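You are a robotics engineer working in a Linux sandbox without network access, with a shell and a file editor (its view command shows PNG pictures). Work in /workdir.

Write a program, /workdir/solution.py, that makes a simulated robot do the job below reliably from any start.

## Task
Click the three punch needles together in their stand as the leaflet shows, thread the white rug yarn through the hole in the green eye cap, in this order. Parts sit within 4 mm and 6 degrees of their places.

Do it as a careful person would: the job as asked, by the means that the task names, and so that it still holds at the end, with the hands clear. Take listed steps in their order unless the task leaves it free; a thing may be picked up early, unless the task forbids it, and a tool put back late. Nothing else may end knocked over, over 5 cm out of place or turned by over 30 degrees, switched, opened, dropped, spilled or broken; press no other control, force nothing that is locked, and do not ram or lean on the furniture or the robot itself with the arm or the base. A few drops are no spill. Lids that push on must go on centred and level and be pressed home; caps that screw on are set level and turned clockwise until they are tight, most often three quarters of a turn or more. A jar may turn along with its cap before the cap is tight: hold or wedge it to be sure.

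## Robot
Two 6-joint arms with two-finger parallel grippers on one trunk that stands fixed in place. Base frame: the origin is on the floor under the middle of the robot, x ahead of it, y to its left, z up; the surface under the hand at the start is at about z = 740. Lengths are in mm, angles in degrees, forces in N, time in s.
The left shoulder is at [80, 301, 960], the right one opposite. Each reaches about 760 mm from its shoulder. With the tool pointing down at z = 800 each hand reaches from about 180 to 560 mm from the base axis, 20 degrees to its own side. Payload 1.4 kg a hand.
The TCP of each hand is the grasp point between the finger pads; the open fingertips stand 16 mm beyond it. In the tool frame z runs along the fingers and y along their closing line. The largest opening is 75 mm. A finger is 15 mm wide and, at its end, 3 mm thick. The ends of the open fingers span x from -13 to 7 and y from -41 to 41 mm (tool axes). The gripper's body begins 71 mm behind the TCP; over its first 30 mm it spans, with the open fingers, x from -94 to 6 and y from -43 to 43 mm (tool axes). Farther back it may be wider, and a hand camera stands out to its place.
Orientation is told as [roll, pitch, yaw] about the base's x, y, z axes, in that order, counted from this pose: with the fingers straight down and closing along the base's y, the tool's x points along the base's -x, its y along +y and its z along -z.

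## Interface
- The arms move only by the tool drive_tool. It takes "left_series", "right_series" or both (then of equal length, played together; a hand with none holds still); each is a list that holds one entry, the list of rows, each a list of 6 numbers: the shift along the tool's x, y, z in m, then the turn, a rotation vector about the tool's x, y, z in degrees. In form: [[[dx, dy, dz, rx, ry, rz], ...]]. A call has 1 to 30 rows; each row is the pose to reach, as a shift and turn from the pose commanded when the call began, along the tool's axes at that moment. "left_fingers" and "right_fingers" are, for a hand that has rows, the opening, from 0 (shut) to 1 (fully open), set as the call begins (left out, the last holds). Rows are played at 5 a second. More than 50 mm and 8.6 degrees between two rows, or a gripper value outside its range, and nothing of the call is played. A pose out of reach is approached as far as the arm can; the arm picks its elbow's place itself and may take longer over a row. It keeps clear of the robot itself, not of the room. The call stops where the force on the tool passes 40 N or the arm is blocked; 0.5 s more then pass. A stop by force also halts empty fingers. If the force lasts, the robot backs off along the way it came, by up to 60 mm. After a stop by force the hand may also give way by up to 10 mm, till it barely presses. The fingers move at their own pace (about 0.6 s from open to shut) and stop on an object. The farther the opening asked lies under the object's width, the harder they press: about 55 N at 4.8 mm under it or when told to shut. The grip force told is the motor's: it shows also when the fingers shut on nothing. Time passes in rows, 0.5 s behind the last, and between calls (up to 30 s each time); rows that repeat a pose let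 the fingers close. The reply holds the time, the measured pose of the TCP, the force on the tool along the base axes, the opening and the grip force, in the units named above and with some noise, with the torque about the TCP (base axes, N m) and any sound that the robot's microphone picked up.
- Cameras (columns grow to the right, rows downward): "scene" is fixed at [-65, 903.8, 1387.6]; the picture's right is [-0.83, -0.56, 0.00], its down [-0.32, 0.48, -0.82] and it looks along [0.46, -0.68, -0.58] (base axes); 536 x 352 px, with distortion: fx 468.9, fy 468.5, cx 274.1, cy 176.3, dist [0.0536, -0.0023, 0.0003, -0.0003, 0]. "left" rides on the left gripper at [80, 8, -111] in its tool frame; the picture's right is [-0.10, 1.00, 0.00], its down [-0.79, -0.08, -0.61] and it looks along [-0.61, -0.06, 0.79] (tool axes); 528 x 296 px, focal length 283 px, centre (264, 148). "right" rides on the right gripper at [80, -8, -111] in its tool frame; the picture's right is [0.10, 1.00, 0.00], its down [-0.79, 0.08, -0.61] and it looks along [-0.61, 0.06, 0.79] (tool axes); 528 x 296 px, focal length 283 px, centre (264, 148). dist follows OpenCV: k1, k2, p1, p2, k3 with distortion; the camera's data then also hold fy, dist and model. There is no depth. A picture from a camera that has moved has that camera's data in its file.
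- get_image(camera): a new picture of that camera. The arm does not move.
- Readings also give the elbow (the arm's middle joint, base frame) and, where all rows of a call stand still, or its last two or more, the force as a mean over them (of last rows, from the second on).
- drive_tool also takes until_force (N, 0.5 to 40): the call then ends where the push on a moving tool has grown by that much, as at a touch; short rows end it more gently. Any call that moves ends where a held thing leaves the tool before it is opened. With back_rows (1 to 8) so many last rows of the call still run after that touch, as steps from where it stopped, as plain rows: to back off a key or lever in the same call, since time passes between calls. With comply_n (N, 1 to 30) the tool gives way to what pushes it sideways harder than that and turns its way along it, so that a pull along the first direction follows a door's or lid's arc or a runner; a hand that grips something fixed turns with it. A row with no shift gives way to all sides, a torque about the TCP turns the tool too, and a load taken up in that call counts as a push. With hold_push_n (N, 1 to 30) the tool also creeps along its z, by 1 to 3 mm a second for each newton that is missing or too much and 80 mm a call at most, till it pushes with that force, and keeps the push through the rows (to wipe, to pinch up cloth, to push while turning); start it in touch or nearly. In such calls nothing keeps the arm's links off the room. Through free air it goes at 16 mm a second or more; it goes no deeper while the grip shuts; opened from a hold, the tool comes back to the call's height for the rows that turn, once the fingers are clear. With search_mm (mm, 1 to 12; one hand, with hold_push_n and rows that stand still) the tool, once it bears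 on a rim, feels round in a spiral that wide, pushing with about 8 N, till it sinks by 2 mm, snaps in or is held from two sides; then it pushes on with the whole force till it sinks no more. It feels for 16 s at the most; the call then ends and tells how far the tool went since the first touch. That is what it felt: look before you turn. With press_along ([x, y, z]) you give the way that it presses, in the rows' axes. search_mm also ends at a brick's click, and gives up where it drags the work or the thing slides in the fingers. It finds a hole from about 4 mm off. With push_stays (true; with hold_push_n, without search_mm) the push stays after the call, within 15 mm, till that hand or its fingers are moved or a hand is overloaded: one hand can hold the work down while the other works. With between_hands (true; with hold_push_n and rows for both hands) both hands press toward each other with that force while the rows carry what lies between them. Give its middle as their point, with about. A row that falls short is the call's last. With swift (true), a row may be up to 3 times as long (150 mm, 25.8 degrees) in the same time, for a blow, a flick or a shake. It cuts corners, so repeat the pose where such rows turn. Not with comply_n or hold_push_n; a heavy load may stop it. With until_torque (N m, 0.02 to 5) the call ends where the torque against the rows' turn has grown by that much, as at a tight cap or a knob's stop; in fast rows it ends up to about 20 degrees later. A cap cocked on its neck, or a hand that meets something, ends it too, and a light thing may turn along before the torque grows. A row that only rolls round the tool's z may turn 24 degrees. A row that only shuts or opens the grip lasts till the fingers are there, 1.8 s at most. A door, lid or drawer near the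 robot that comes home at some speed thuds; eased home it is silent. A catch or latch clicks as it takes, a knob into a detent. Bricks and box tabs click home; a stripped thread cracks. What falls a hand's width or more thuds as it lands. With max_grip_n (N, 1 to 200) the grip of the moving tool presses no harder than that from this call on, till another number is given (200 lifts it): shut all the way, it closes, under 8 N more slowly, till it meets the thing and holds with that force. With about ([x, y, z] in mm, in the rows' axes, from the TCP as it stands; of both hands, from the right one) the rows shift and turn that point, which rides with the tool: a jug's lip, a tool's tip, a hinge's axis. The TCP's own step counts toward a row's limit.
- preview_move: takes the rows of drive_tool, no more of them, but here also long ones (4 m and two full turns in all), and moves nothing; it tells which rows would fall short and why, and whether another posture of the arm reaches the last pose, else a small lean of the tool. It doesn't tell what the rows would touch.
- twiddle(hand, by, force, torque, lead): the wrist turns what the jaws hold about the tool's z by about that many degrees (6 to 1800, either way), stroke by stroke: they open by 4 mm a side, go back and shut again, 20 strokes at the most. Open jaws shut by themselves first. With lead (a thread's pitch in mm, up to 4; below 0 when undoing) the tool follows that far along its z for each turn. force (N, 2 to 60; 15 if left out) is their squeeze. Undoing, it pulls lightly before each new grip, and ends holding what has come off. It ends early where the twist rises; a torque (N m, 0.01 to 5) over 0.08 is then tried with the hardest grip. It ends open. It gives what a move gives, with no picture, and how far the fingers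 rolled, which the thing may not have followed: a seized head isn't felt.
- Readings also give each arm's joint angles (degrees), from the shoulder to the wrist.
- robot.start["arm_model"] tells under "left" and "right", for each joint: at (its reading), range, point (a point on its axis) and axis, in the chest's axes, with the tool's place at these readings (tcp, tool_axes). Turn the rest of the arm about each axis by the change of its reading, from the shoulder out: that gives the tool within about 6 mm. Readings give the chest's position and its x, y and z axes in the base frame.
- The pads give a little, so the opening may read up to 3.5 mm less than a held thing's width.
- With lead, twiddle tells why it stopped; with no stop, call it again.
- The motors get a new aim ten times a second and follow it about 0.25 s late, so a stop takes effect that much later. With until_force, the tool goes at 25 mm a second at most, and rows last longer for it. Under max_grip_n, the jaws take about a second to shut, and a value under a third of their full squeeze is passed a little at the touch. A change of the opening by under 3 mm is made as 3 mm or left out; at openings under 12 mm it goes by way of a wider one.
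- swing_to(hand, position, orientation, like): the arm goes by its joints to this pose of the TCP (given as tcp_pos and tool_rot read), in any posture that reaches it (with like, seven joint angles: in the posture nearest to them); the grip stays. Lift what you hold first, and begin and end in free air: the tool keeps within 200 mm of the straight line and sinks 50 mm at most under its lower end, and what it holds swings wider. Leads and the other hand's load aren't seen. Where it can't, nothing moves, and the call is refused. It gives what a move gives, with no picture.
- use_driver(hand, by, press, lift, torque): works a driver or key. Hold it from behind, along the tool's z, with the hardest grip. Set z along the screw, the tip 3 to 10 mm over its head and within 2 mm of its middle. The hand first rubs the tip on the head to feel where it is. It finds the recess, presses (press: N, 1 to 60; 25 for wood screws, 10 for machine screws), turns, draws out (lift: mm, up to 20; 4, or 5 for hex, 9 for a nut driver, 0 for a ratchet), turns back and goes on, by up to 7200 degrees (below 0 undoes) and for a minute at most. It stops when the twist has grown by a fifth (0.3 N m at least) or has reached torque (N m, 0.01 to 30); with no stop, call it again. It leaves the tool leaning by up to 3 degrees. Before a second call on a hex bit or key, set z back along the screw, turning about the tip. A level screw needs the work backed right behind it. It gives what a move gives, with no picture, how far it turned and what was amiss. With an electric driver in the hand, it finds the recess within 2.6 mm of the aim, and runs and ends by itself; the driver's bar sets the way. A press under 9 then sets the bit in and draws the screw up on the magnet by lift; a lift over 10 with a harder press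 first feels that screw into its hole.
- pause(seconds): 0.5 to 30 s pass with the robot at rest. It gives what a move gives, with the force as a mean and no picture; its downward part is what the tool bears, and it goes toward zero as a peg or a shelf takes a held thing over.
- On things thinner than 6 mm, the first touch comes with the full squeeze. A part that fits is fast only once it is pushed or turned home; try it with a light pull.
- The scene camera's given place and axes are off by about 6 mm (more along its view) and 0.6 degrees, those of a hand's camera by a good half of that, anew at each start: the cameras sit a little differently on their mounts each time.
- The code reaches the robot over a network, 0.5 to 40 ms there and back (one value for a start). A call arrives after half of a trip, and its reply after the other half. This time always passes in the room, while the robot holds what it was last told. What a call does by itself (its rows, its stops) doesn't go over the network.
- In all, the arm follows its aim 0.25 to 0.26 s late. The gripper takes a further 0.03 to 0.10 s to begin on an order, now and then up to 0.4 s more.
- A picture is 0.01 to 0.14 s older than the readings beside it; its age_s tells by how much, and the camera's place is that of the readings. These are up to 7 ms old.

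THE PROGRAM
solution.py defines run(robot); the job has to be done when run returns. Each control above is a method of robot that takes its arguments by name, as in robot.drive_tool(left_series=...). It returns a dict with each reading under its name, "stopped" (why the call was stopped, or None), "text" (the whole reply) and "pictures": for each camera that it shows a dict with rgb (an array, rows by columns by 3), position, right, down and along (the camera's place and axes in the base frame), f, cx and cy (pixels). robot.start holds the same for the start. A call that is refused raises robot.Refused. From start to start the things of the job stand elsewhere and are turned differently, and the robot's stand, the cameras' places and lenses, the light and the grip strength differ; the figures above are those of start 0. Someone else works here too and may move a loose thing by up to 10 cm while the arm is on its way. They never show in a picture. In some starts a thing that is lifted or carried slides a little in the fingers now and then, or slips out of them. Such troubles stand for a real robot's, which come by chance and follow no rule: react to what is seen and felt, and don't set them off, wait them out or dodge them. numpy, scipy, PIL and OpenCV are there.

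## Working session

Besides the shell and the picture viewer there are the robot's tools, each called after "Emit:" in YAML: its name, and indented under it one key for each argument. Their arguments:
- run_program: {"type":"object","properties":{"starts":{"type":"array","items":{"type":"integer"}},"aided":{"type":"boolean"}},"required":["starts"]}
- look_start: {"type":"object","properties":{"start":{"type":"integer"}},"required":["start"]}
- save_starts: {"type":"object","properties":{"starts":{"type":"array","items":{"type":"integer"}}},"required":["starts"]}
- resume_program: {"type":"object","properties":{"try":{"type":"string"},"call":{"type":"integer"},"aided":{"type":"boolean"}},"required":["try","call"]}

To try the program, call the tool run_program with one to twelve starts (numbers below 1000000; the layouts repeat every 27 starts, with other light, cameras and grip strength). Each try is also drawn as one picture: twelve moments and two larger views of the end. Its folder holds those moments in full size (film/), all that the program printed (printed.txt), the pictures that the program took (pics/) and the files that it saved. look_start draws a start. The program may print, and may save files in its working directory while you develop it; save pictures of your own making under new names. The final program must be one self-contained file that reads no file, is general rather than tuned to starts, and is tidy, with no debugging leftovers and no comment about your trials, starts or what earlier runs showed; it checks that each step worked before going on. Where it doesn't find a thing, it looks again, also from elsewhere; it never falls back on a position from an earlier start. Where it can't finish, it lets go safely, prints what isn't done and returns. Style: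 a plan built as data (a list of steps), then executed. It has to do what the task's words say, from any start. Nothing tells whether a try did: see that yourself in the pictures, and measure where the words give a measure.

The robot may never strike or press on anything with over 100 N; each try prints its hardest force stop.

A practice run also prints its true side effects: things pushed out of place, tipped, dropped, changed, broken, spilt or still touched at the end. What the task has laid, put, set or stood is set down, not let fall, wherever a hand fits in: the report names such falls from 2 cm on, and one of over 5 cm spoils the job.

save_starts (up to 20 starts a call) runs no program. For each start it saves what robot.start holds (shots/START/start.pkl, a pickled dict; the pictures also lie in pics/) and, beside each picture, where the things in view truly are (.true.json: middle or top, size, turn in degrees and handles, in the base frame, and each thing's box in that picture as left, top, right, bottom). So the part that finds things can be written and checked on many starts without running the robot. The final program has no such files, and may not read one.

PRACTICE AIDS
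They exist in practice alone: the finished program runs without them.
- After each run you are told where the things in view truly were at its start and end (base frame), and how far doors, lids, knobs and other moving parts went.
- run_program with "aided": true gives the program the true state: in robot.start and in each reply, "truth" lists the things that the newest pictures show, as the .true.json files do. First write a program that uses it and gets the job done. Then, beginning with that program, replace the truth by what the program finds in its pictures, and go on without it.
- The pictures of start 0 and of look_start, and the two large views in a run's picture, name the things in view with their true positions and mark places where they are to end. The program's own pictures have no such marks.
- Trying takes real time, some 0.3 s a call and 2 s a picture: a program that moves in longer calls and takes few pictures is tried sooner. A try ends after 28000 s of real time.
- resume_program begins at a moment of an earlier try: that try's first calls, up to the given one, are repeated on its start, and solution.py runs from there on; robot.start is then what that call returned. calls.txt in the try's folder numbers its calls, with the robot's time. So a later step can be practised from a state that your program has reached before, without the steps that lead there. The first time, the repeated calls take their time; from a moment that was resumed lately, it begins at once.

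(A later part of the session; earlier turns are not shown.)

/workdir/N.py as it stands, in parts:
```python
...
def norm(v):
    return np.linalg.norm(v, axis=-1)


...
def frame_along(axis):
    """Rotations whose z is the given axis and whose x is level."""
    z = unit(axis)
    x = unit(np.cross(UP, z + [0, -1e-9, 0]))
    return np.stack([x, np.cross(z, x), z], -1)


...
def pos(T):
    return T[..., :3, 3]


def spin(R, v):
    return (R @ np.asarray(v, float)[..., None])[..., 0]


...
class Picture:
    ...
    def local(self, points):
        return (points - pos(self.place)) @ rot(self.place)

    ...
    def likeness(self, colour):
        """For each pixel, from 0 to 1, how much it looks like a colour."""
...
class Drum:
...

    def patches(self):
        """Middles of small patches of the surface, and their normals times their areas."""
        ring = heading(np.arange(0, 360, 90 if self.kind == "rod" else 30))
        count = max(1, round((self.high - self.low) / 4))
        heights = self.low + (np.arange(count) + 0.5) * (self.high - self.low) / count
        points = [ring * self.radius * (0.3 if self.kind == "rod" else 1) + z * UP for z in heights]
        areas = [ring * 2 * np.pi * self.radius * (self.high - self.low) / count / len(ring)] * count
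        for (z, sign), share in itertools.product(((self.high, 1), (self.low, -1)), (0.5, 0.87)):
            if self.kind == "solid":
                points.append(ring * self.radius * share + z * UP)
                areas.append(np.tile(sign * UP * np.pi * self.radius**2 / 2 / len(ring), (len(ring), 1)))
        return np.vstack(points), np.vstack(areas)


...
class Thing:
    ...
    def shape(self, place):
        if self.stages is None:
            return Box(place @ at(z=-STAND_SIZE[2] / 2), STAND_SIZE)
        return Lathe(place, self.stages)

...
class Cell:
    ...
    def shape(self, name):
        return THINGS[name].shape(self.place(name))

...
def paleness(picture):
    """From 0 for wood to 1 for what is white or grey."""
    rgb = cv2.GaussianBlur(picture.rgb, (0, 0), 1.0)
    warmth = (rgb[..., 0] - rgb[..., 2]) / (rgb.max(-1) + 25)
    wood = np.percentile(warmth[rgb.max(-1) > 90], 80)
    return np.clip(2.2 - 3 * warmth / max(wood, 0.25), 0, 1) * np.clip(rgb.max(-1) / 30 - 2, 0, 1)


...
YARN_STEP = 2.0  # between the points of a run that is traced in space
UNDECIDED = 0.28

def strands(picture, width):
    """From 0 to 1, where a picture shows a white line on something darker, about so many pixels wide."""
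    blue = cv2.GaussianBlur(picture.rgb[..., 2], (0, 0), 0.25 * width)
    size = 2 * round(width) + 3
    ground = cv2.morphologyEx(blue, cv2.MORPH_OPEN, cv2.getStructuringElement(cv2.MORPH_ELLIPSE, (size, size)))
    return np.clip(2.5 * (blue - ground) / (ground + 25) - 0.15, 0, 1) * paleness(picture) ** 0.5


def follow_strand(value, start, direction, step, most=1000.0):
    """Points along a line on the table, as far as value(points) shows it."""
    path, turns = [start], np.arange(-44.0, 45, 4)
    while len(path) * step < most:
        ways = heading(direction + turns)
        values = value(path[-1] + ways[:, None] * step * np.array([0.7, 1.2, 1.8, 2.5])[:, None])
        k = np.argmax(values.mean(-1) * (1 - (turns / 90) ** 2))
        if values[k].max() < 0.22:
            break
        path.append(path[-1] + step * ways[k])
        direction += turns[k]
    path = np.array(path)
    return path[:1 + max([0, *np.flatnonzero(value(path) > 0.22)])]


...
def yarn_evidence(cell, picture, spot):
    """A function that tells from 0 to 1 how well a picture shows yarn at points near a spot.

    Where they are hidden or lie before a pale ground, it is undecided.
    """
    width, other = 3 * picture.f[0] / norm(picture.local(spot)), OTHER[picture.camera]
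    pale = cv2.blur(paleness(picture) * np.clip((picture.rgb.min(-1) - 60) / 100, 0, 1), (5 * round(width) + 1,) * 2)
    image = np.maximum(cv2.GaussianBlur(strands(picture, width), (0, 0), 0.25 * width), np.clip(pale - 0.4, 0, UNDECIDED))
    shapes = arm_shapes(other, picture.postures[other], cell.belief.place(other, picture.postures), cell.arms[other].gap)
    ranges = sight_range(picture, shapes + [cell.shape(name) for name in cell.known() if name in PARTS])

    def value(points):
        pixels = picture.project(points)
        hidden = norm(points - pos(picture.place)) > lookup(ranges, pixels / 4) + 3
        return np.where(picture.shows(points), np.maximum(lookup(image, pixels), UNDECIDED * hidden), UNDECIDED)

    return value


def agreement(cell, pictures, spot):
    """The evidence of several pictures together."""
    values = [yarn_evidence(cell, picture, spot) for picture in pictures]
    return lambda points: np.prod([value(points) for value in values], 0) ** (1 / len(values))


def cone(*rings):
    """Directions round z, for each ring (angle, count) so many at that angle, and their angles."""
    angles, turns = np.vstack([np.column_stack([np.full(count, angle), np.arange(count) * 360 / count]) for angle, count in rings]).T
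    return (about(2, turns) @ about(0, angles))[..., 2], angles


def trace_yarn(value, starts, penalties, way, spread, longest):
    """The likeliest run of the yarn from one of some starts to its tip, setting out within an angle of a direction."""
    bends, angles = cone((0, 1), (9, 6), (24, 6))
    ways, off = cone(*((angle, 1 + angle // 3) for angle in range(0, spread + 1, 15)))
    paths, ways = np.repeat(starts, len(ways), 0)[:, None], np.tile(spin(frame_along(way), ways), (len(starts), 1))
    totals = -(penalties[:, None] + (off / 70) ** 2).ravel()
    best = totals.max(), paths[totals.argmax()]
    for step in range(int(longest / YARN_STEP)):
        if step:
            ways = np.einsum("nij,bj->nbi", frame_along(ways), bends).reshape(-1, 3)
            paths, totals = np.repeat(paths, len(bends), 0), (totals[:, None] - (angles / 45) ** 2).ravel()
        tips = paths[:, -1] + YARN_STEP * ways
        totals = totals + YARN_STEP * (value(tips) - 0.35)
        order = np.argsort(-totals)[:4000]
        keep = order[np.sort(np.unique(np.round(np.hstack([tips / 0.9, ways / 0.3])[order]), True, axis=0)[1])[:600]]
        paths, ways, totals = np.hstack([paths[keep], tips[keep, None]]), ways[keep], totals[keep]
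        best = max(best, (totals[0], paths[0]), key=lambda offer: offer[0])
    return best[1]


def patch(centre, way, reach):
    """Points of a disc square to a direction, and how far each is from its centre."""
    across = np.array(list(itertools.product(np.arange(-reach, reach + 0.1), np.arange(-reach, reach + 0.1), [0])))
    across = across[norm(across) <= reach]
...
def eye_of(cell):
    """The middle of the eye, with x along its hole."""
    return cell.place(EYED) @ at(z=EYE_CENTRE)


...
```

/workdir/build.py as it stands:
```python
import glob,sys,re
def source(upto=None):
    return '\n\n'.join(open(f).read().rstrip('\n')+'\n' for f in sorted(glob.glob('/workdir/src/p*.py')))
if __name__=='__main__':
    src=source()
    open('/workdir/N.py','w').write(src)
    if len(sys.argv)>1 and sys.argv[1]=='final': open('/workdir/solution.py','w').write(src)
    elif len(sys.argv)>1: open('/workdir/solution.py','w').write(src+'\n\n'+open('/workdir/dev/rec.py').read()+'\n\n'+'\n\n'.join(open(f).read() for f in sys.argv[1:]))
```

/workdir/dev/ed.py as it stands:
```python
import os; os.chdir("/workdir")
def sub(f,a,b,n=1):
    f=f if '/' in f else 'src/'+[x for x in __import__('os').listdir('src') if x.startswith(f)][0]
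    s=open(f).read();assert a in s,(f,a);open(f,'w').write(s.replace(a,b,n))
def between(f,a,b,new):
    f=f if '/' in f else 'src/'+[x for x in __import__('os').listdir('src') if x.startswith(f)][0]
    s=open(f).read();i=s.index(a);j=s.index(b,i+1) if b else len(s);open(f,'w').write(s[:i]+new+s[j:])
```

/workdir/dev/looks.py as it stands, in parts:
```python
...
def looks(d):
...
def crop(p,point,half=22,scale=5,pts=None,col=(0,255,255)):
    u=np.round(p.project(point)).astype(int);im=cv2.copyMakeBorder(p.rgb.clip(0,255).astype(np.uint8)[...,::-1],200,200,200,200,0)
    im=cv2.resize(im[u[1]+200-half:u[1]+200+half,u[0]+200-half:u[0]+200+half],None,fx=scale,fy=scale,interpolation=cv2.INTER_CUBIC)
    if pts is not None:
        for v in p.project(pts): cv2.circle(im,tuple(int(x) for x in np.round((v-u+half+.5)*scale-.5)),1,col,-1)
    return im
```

View /workdir/v/m.png

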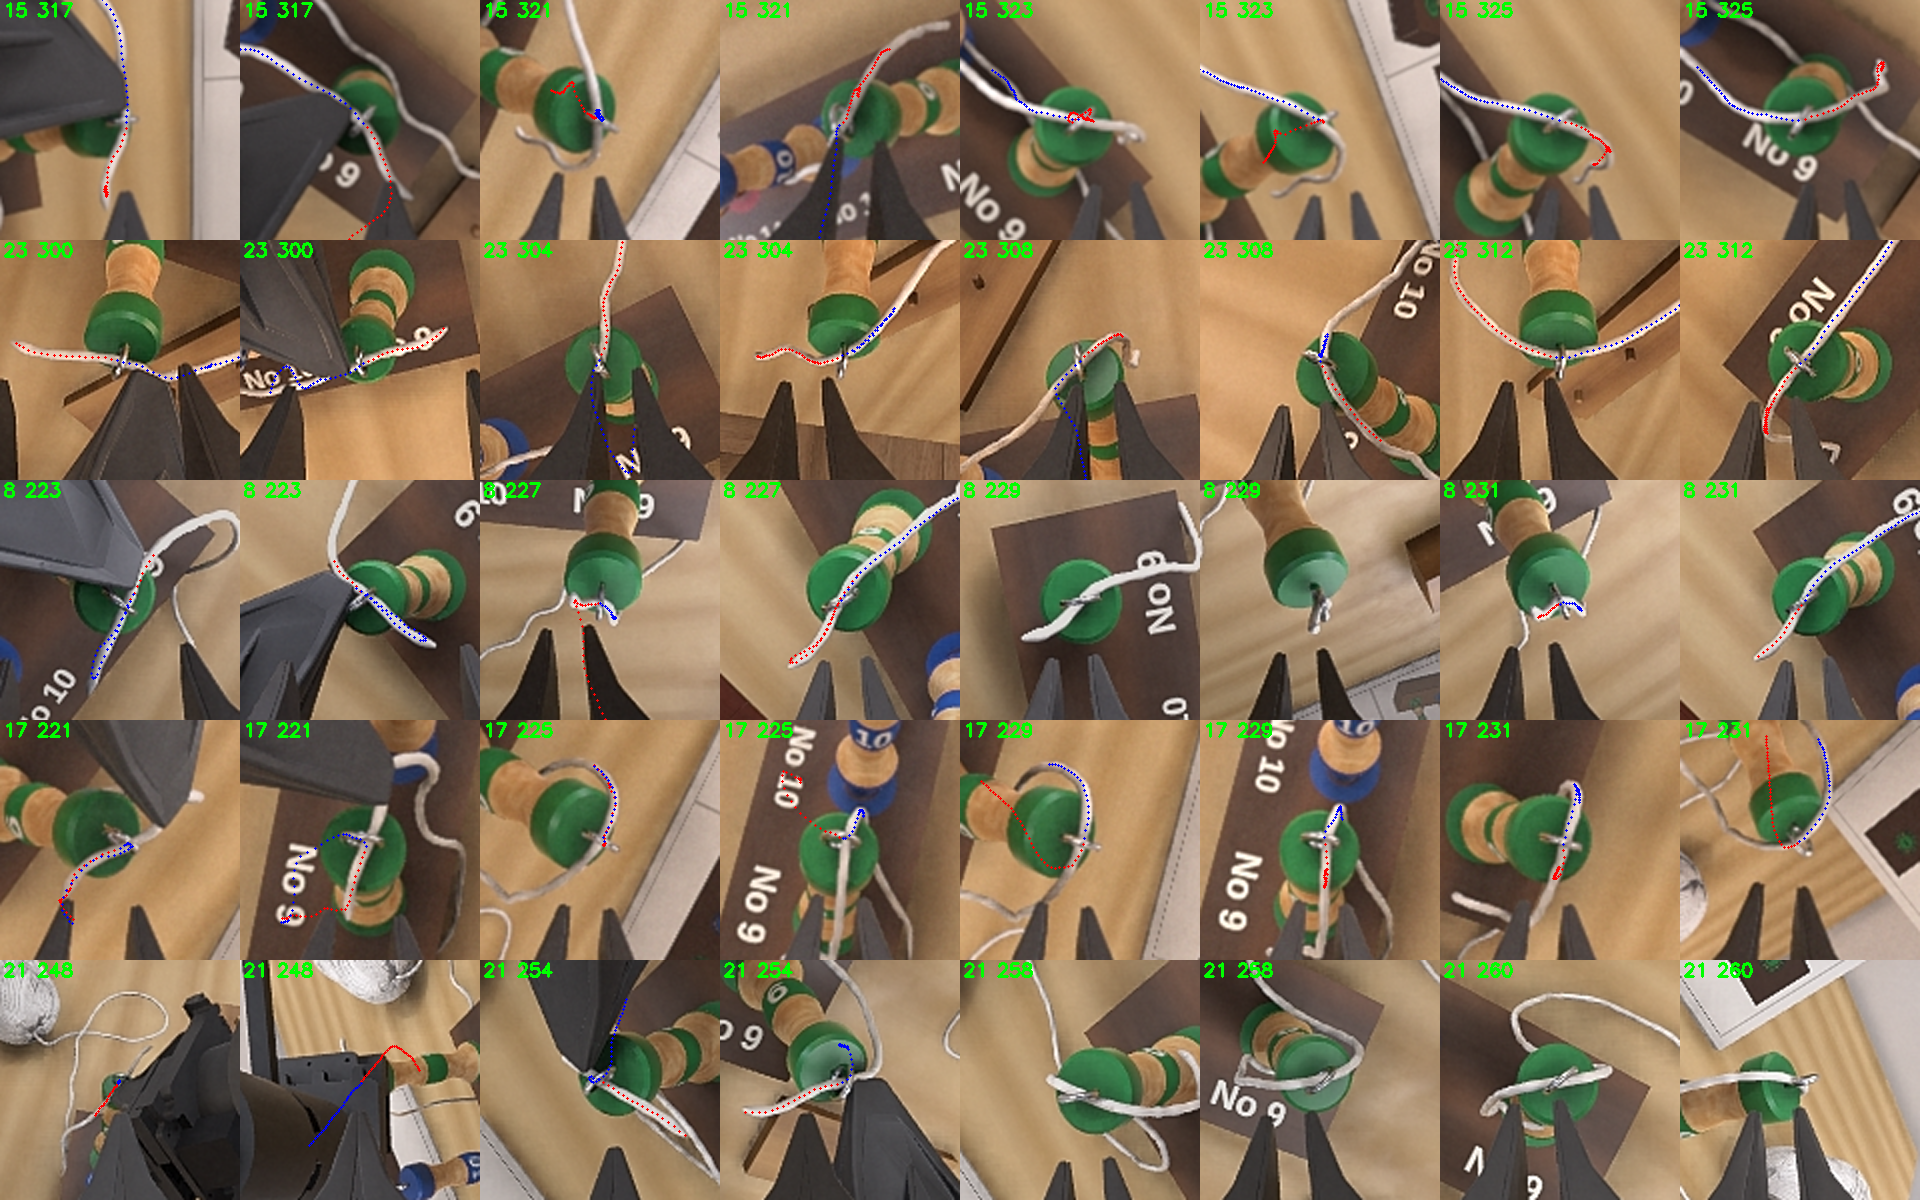

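```bash
cd /workdir && export OMP_NUM_THREADS=1 OPENBLAS_NUM_THREADS=1 && python3 - <<'E'
import sys;sys.path.insert(0,'dev')
from ed import *
between('pb','def strands','def follow_strand','''def strands(picture, width):
    """From 0 to 1, where a picture shows a line about so many pixels wide that is whiter or greyer than its ground."""
    rgb = cv2.GaussianBlur(picture.rgb, (0, 0), 0.25 * width)
    disc = cv2.getStructuringElement(cv2.MORPH_ELLIPSE, (2 * round(width) + 3,) * 2)
    blue, grey = (cv2.morphologyEx(image, cv2.MORPH_TOPHAT, disc) for image in (rgb[..., 2], rgb.min(-1) - 0.7 * rgb.max(-1)))
    return np.clip(2.5 * np.maximum(blue, grey) / (rgb[..., 2] - blue + 25) - 0.15, 0, 1) * paleness(picture) ** 0.5


''')
between('pb','def agreement','def cone','''def agreement(cell, pictures, spot):
    """The evidence of several pictures together: two have to show the yarn, and none may deny it."""
    evidence = [yarn_evidence(cell, picture, spot) for picture in pictures]

    def value(points):
        values = np.sort([shown(points) for shown in evidence], 0)
        return values[-2] * values[-1] ** 0.3 * np.prod(np.minimum(values[:-2] / UNDECIDED, 1) ** 0.5, 0)

    return value


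''')
between('pb','def trace_yarn','def patch','''def trace_yarn(value, starts, penalties, way, spread, longest):
    """The likeliest run of the yarn from one of some starts to its tip, setting out within an angle of a direction."""
    bends, angles = cone((0, 1), (9, 6), (24, 6))
    ways, off = cone(*((angle, 1 + angle // 3) for angle in range(0, spread + 1, 15)))
    paths, ways = np.repeat(starts, len(ways), 0)[:, None], np.tile(spin(frame_along(way), ways), (len(starts), 1))
    totals = -(penalties[:, None] + (off / 70) ** 2).ravel()
    best, dips = (totals.max(), paths[totals.argmax()]), np.zeros(len(totals))
    parents, costs = np.arange(len(totals)), 0
    while len(parents) and paths.shape[1] * YARN_STEP <= longest:
        tips = paths[parents, -1] + YARN_STEP * ways
        gains = YARN_STEP * (value(tips) - 0.33) - costs
        totals, dips = totals[parents] + gains, np.maximum(dips[parents] - gains, 0)
        order = np.argsort(-totals)[:4000]
        order = order[dips[order] < 3]
        keep = order[np.sort(np.unique(np.round(np.hstack([tips / 0.9, ways / 0.3])[order]), True, axis=0)[1])[:600]]
        paths, totals, dips = np.hstack([paths[parents[keep]], tips[keep, None]]), totals[keep], dips[keep]
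        best = max([best, *zip(totals[:1], paths[:1])], key=lambda offer: offer[0])
        ways = np.einsum("nij,bj->nbi", frame_along(ways[keep]), bends).reshape(-1, 3)
        parents, costs = np.repeat(np.arange(len(keep)), len(bends)), np.tile((angles / 45) ** 2, len(keep))
    return best[1]


''')
E
python3 build.py && cd dev && python3 t_trace.py 15 23 8 17 21
```

```text
15 [317, 318] out ['beyond 62'] -> (26, 60) tip err [  -0.1 -101.9   62.9] true tip dist 106.0 1.0s
15 [321, 322] out ['beyond 5'] -> (76, 8) tip err [ 15.4 -49.4  16.9] true tip dist 119.0 0.9s
15 [323, 324] out ['beyond None'] -> (50, 60) tip err [ 20.4 -86.1  38.5] true tip dist 119.0 1.0s
15 [325, 326] out ['beyond 61'] -> (54, 60) tip err [  34.5 -102.    40. ] true tip dist 119.0 1.0s
23 [300, 301] out ['beyond 33'] -> (32, 60) tip err [ 2.3 -1.1  1.3] true tip dist 34.0 1.0s
23 [304, 305] out ['beyond 30'] -> (58, 6) tip err [2.2 2.9 3.5] true tip dist 62.0 1.0s
23 [308, 309] out ['beyond 23'] -> (54, 60) tip err [21.8 23.7 38.9] true tip dist 84.0 1.0s
23 [312, 313] out ['beyond 52'] -> (46, 60) tip err [16.  27.5 91. ] true tip dist 136.0 1.1s
8 [223, 224] in ['beyond 29'] -> (76, 60) tip err [ 2.1  6.3 -0.8] true tip dist 9.0 1.1s
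8 [227, 228] in ['beyond None'] -> (26, 60) tip err [2.8 0.1 3.2] true tip dist 25.0 0.8s
8 [229, 230] in ['beyond None'] -> None tip err None true tip dist 25.0 0.7s
8 [231, 232] in ['beyond None'] -> (26, 60) tip err [ 2.7 -0.5  3.2] true tip dist 25.0 0.9s
17 [221, 222] out ['beyond 23'] -> (24, 40) tip err [ -3.8 -39.2 -10.6] true tip dist 20.0 0.9s
17 [225, 226] out ['beyond 38'] -> (8, 32) tip err [ 8.1 30.2 71.2] true tip dist 73.0 0.9s
17 [229, 230] out ['beyond 11'] -> (10, 40) tip err [ 6.6 29.5 72.7] true tip dist 72.0 0.9s
17 [231, 232] out ['beyond 19'] -> (18, 44) tip err [16.9 16.7 54.7] true tip dist 72.0 1.0s
21 [248, 249] out ['beyond None'] -> None tip err None true tip dist 274.0 0.5s
21 [254, 255] in ['beyond 58'] -> (32, 28) tip err [-0.4 -1.6  1.8] true tip dist 33.0 0.9s
21 [258, 259] in ['beyond None'] -> None tip err None true tip dist 54.0 0.7s
21 [260, 261] in ['beyond 41'] -> (74, 40) tip err [ 3.1 -3.7 45.1] true tip dist 54.0 1.0s
```

View /workdir/v/m.png

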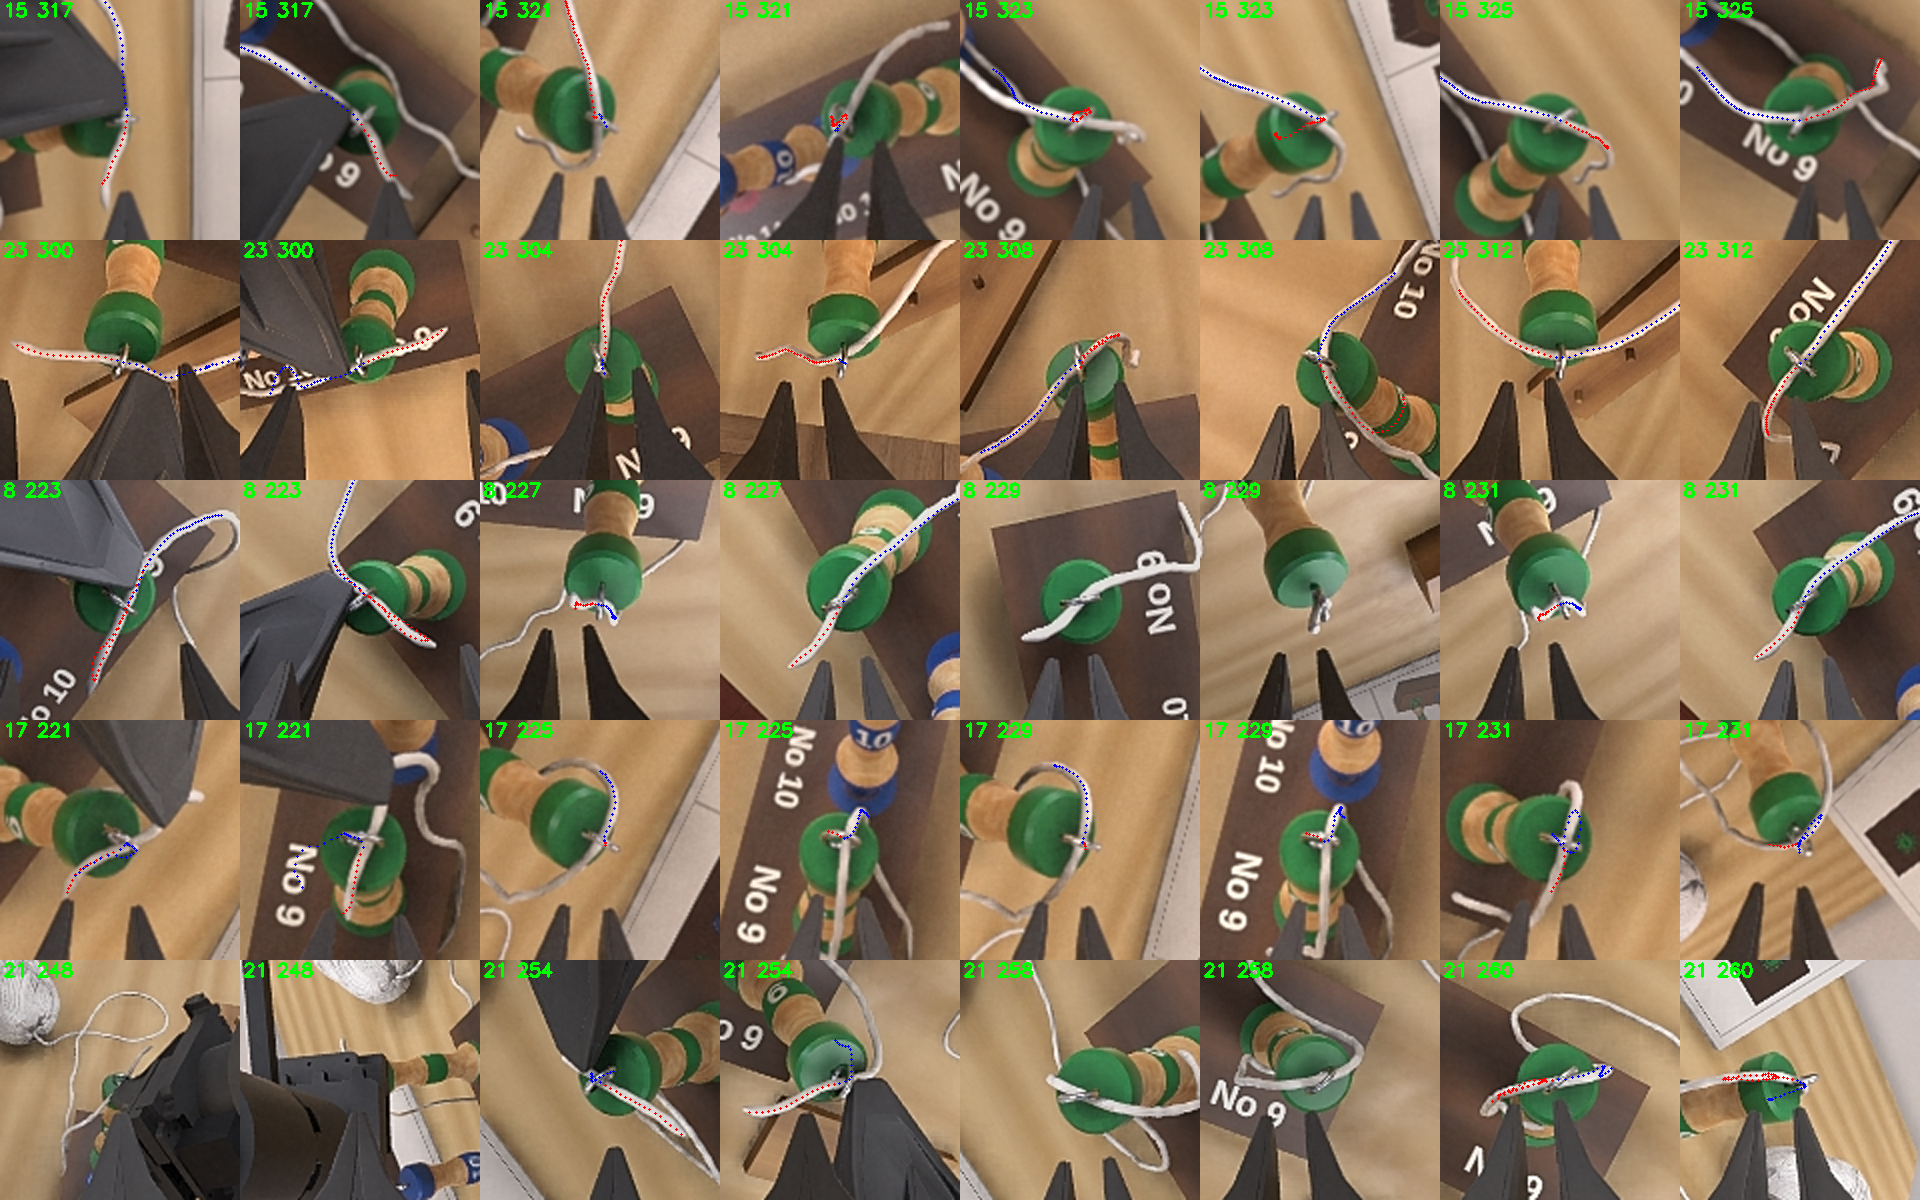

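```bash
cd /workdir && export OMP_NUM_THREADS=1 OPENBLAS_NUM_THREADS=1 && cat > dev/t_evid.py <<'E'
from ck import *
import sys
ims=[]
for a in sys.argv[1:]:
    d,ks=a.split(':');ks=[int(k) for k in ks.split(',')]
    for k,n,cell,p,T in looks(d):
        if k in ks:
            p.place=p.after;eye=pos(eye_of(cell));A=crop(p,eye,50,2.4).copy();w=3*p.f[0]/norm(p.local(eye))
            q=copy.copy(p) if 0 else p;keep=p.rgb
            pale=cv2.blur(paleness(p)*np.clip((p.rgb.min(-1)-60)/100,0,1),(5*round(w)+1,)*2)
            maps=[strands(p,w),paleness(p)]
            out=[A]
            for m in maps: p.rgb=np.dstack([255*m]*3);out.append(crop(p,eye,50,2.4))
            ims.append(np.vstack(out))
cv2.imwrite('/workdir/v/m.png',np.hstack(ims))
E
cd dev && python3 t_evid.py 035_start15:321,322,323,324 035_start17:225,226 035_start21:258,259
```

```text
(no output)
```

View /workdir/v/m.png

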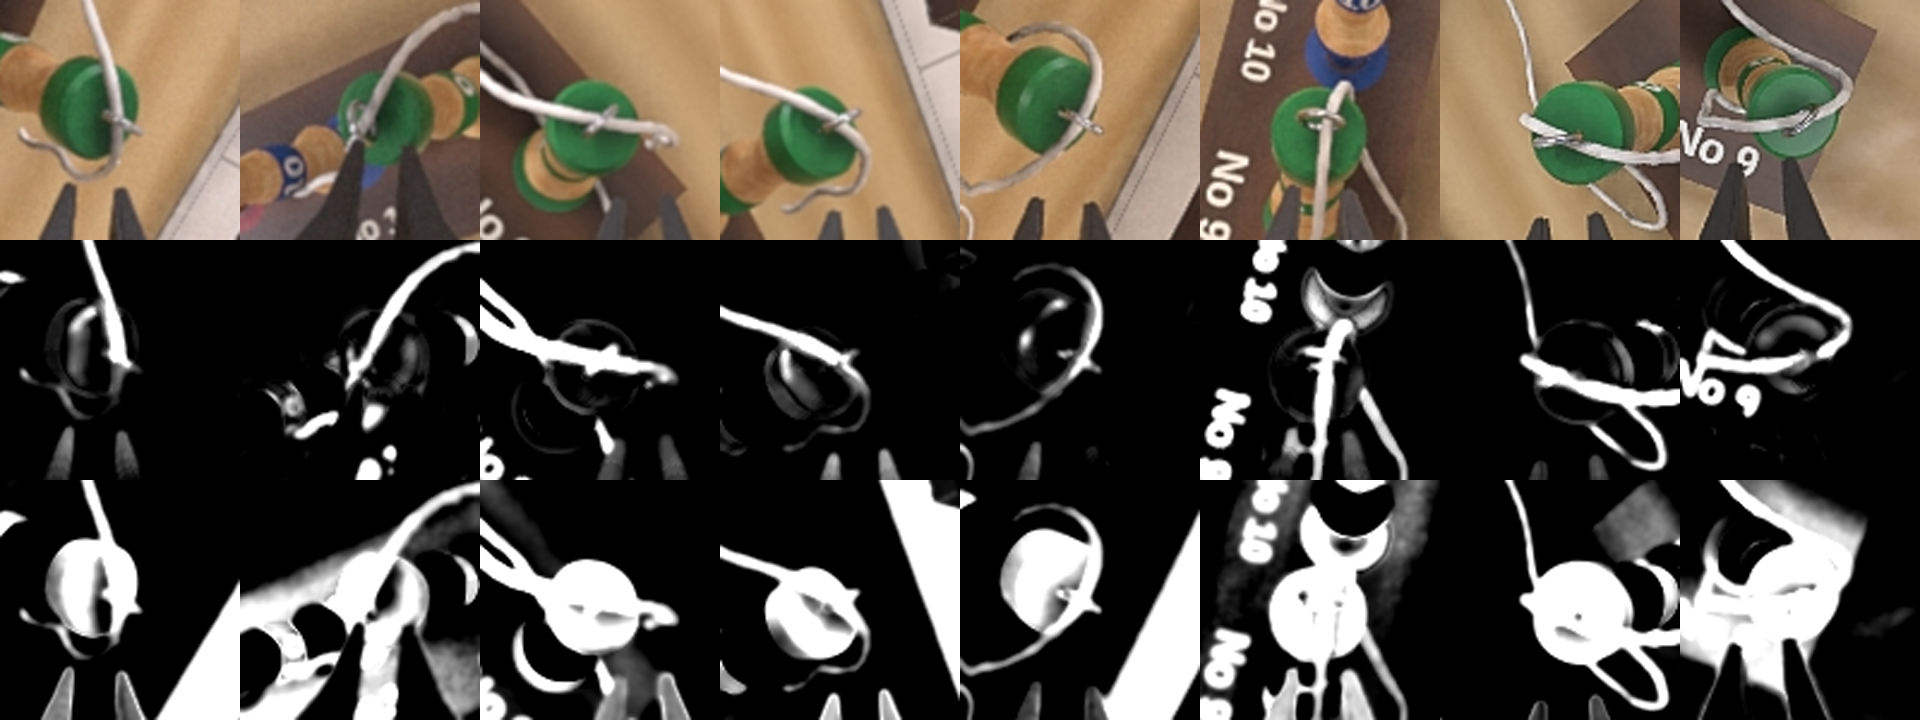

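```bash
cd /workdir && export OMP_NUM_THREADS=1 OPENBLAS_NUM_THREADS=1 && python3 - <<'E'
import sys;sys.path.insert(0,'dev')
from ed import *
between('pb','def strands','def follow_strand','''def strands(picture, width):
    """From 0 to 1, where a picture shows the middle of a line about so many pixels wide that is whiter than its ground."""
    rgb = cv2.GaussianBlur(picture.rgb, (0, 0), 0.25 * width)
    disc = cv2.getStructuringElement(cv2.MORPH_ELLIPSE, (2 * round(width) + 3,) * 2)
    blue, grey = (cv2.morphologyEx(image, cv2.MORPH_TOPHAT, disc) for image in (rgb[..., 2], rgb.min(-1) - 0.7 * rgb.max(-1)))
    line = np.maximum(blue, 1.6 * grey) * paleness(picture) ** 0.5
    line *= 1 - np.maximum(picture.likeness("green"), picture.likeness("blue"))
    middle = line / (cv2.dilate(line, np.ones((3, 3)), iterations=max(round(width / 3), 1)) + 1)
    return np.clip(2.5 * line / (rgb[..., 2] - blue + 25) - 0.15, 0, 1) * middle


''')
sub('pb','''    image = np.maximum(cv2.GaussianBlur(strands(picture, width), (0, 0), 0.25 * width), np.clip(pale - 0.4, 0, UNDECIDED))
''','''    image = np.maximum(strands(picture, width), np.clip(pale - 0.4, 0, UNDECIDED))
''')
sub('pb','''        order = order[dips[order] < 3]
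''','''        order = order[(dips[order] < 3) & (norm(paths[parents[order], :-4] - tips[order, None]) > 8).all(-1)]
''')
E
python3 build.py && cd dev && python3 t_trace.py 15 23 8 17 21
```

```text
15 [317, 318] out ['beyond 62'] -> (20, 60) tip err [ -0.9 -99.8  66.9] true tip dist 106.0 1.0s
15 [321, 322] out ['beyond 5'] -> (64, 60) tip err [  31.4 -103.5   26.9] true tip dist 119.0 1.1s
15 [323, 324] out ['beyond None'] -> (64, 60) tip err [  32.8 -105.4   30. ] true tip dist 119.0 1.0s
15 [325, 326] out ['beyond 61'] -> (74, 60) tip err [  33.8 -104.4   22. ] true tip dist 119.0 1.1s
23 [300, 301] out ['beyond 33'] -> (32, 60) tip err [ 2.8 -0.5  1.6] true tip dist 34.0 1.0s
23 [304, 305] out ['beyond 30'] -> (58, 12) tip err [1.3 2.1 3.2] true tip dist 62.0 1.0s
23 [308, 309] out ['beyond 23'] -> (54, 60) tip err [ 5.2 10.1 32.6] true tip dist 84.0 1.0s
23 [312, 313] out ['beyond 52'] -> (56, 60) tip err [14.3 30.6 81.8] true tip dist 136.0 1.1s
8 [223, 224] in ['beyond 29'] -> (30, 60) tip err [  1.3 -36.8  -0.5] true tip dist 9.0 1.0s
8 [227, 228] in ['beyond None'] -> None tip err None true tip dist 25.0 0.8s
8 [229, 230] in ['beyond None'] -> None tip err None true tip dist 25.0 0.8s
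8 [231, 232] in ['beyond None'] -> None tip err None true tip dist 25.0 0.8s
17 [221, 222] out ['beyond 23'] -> (22, 60) tip err [ -3.  -39.4 -11.9] true tip dist 20.0 0.9s
17 [225, 226] out ['beyond 38'] -> (66, 34) tip err [16.6  0.7 15. ] true tip dist 73.0 1.1s
17 [229, 230] out ['beyond 11'] -> (14, 38) tip err [15.5 20.4 56.6] true tip dist 72.0 1.0s
17 [231, 232] out ['beyond 19'] -> (20, 52) tip err [17.  14.3 54.1] true tip dist 72.0 1.0s
21 [248, 249] out ['beyond None'] -> None tip err None true tip dist 274.0 0.5s
21 [254, 255] in ['beyond 58'] -> (32, 60) tip err [-0.7 -1.6  0.6] true tip dist 33.0 1.0s
21 [258, 259] in ['beyond None'] -> None tip err None true tip dist 54.0 0.8s
21 [260, 261] in ['beyond 41'] -> (74, 20) tip err [ 21.  -10.4 -16.8] true tip dist 54.0 1.1s
```

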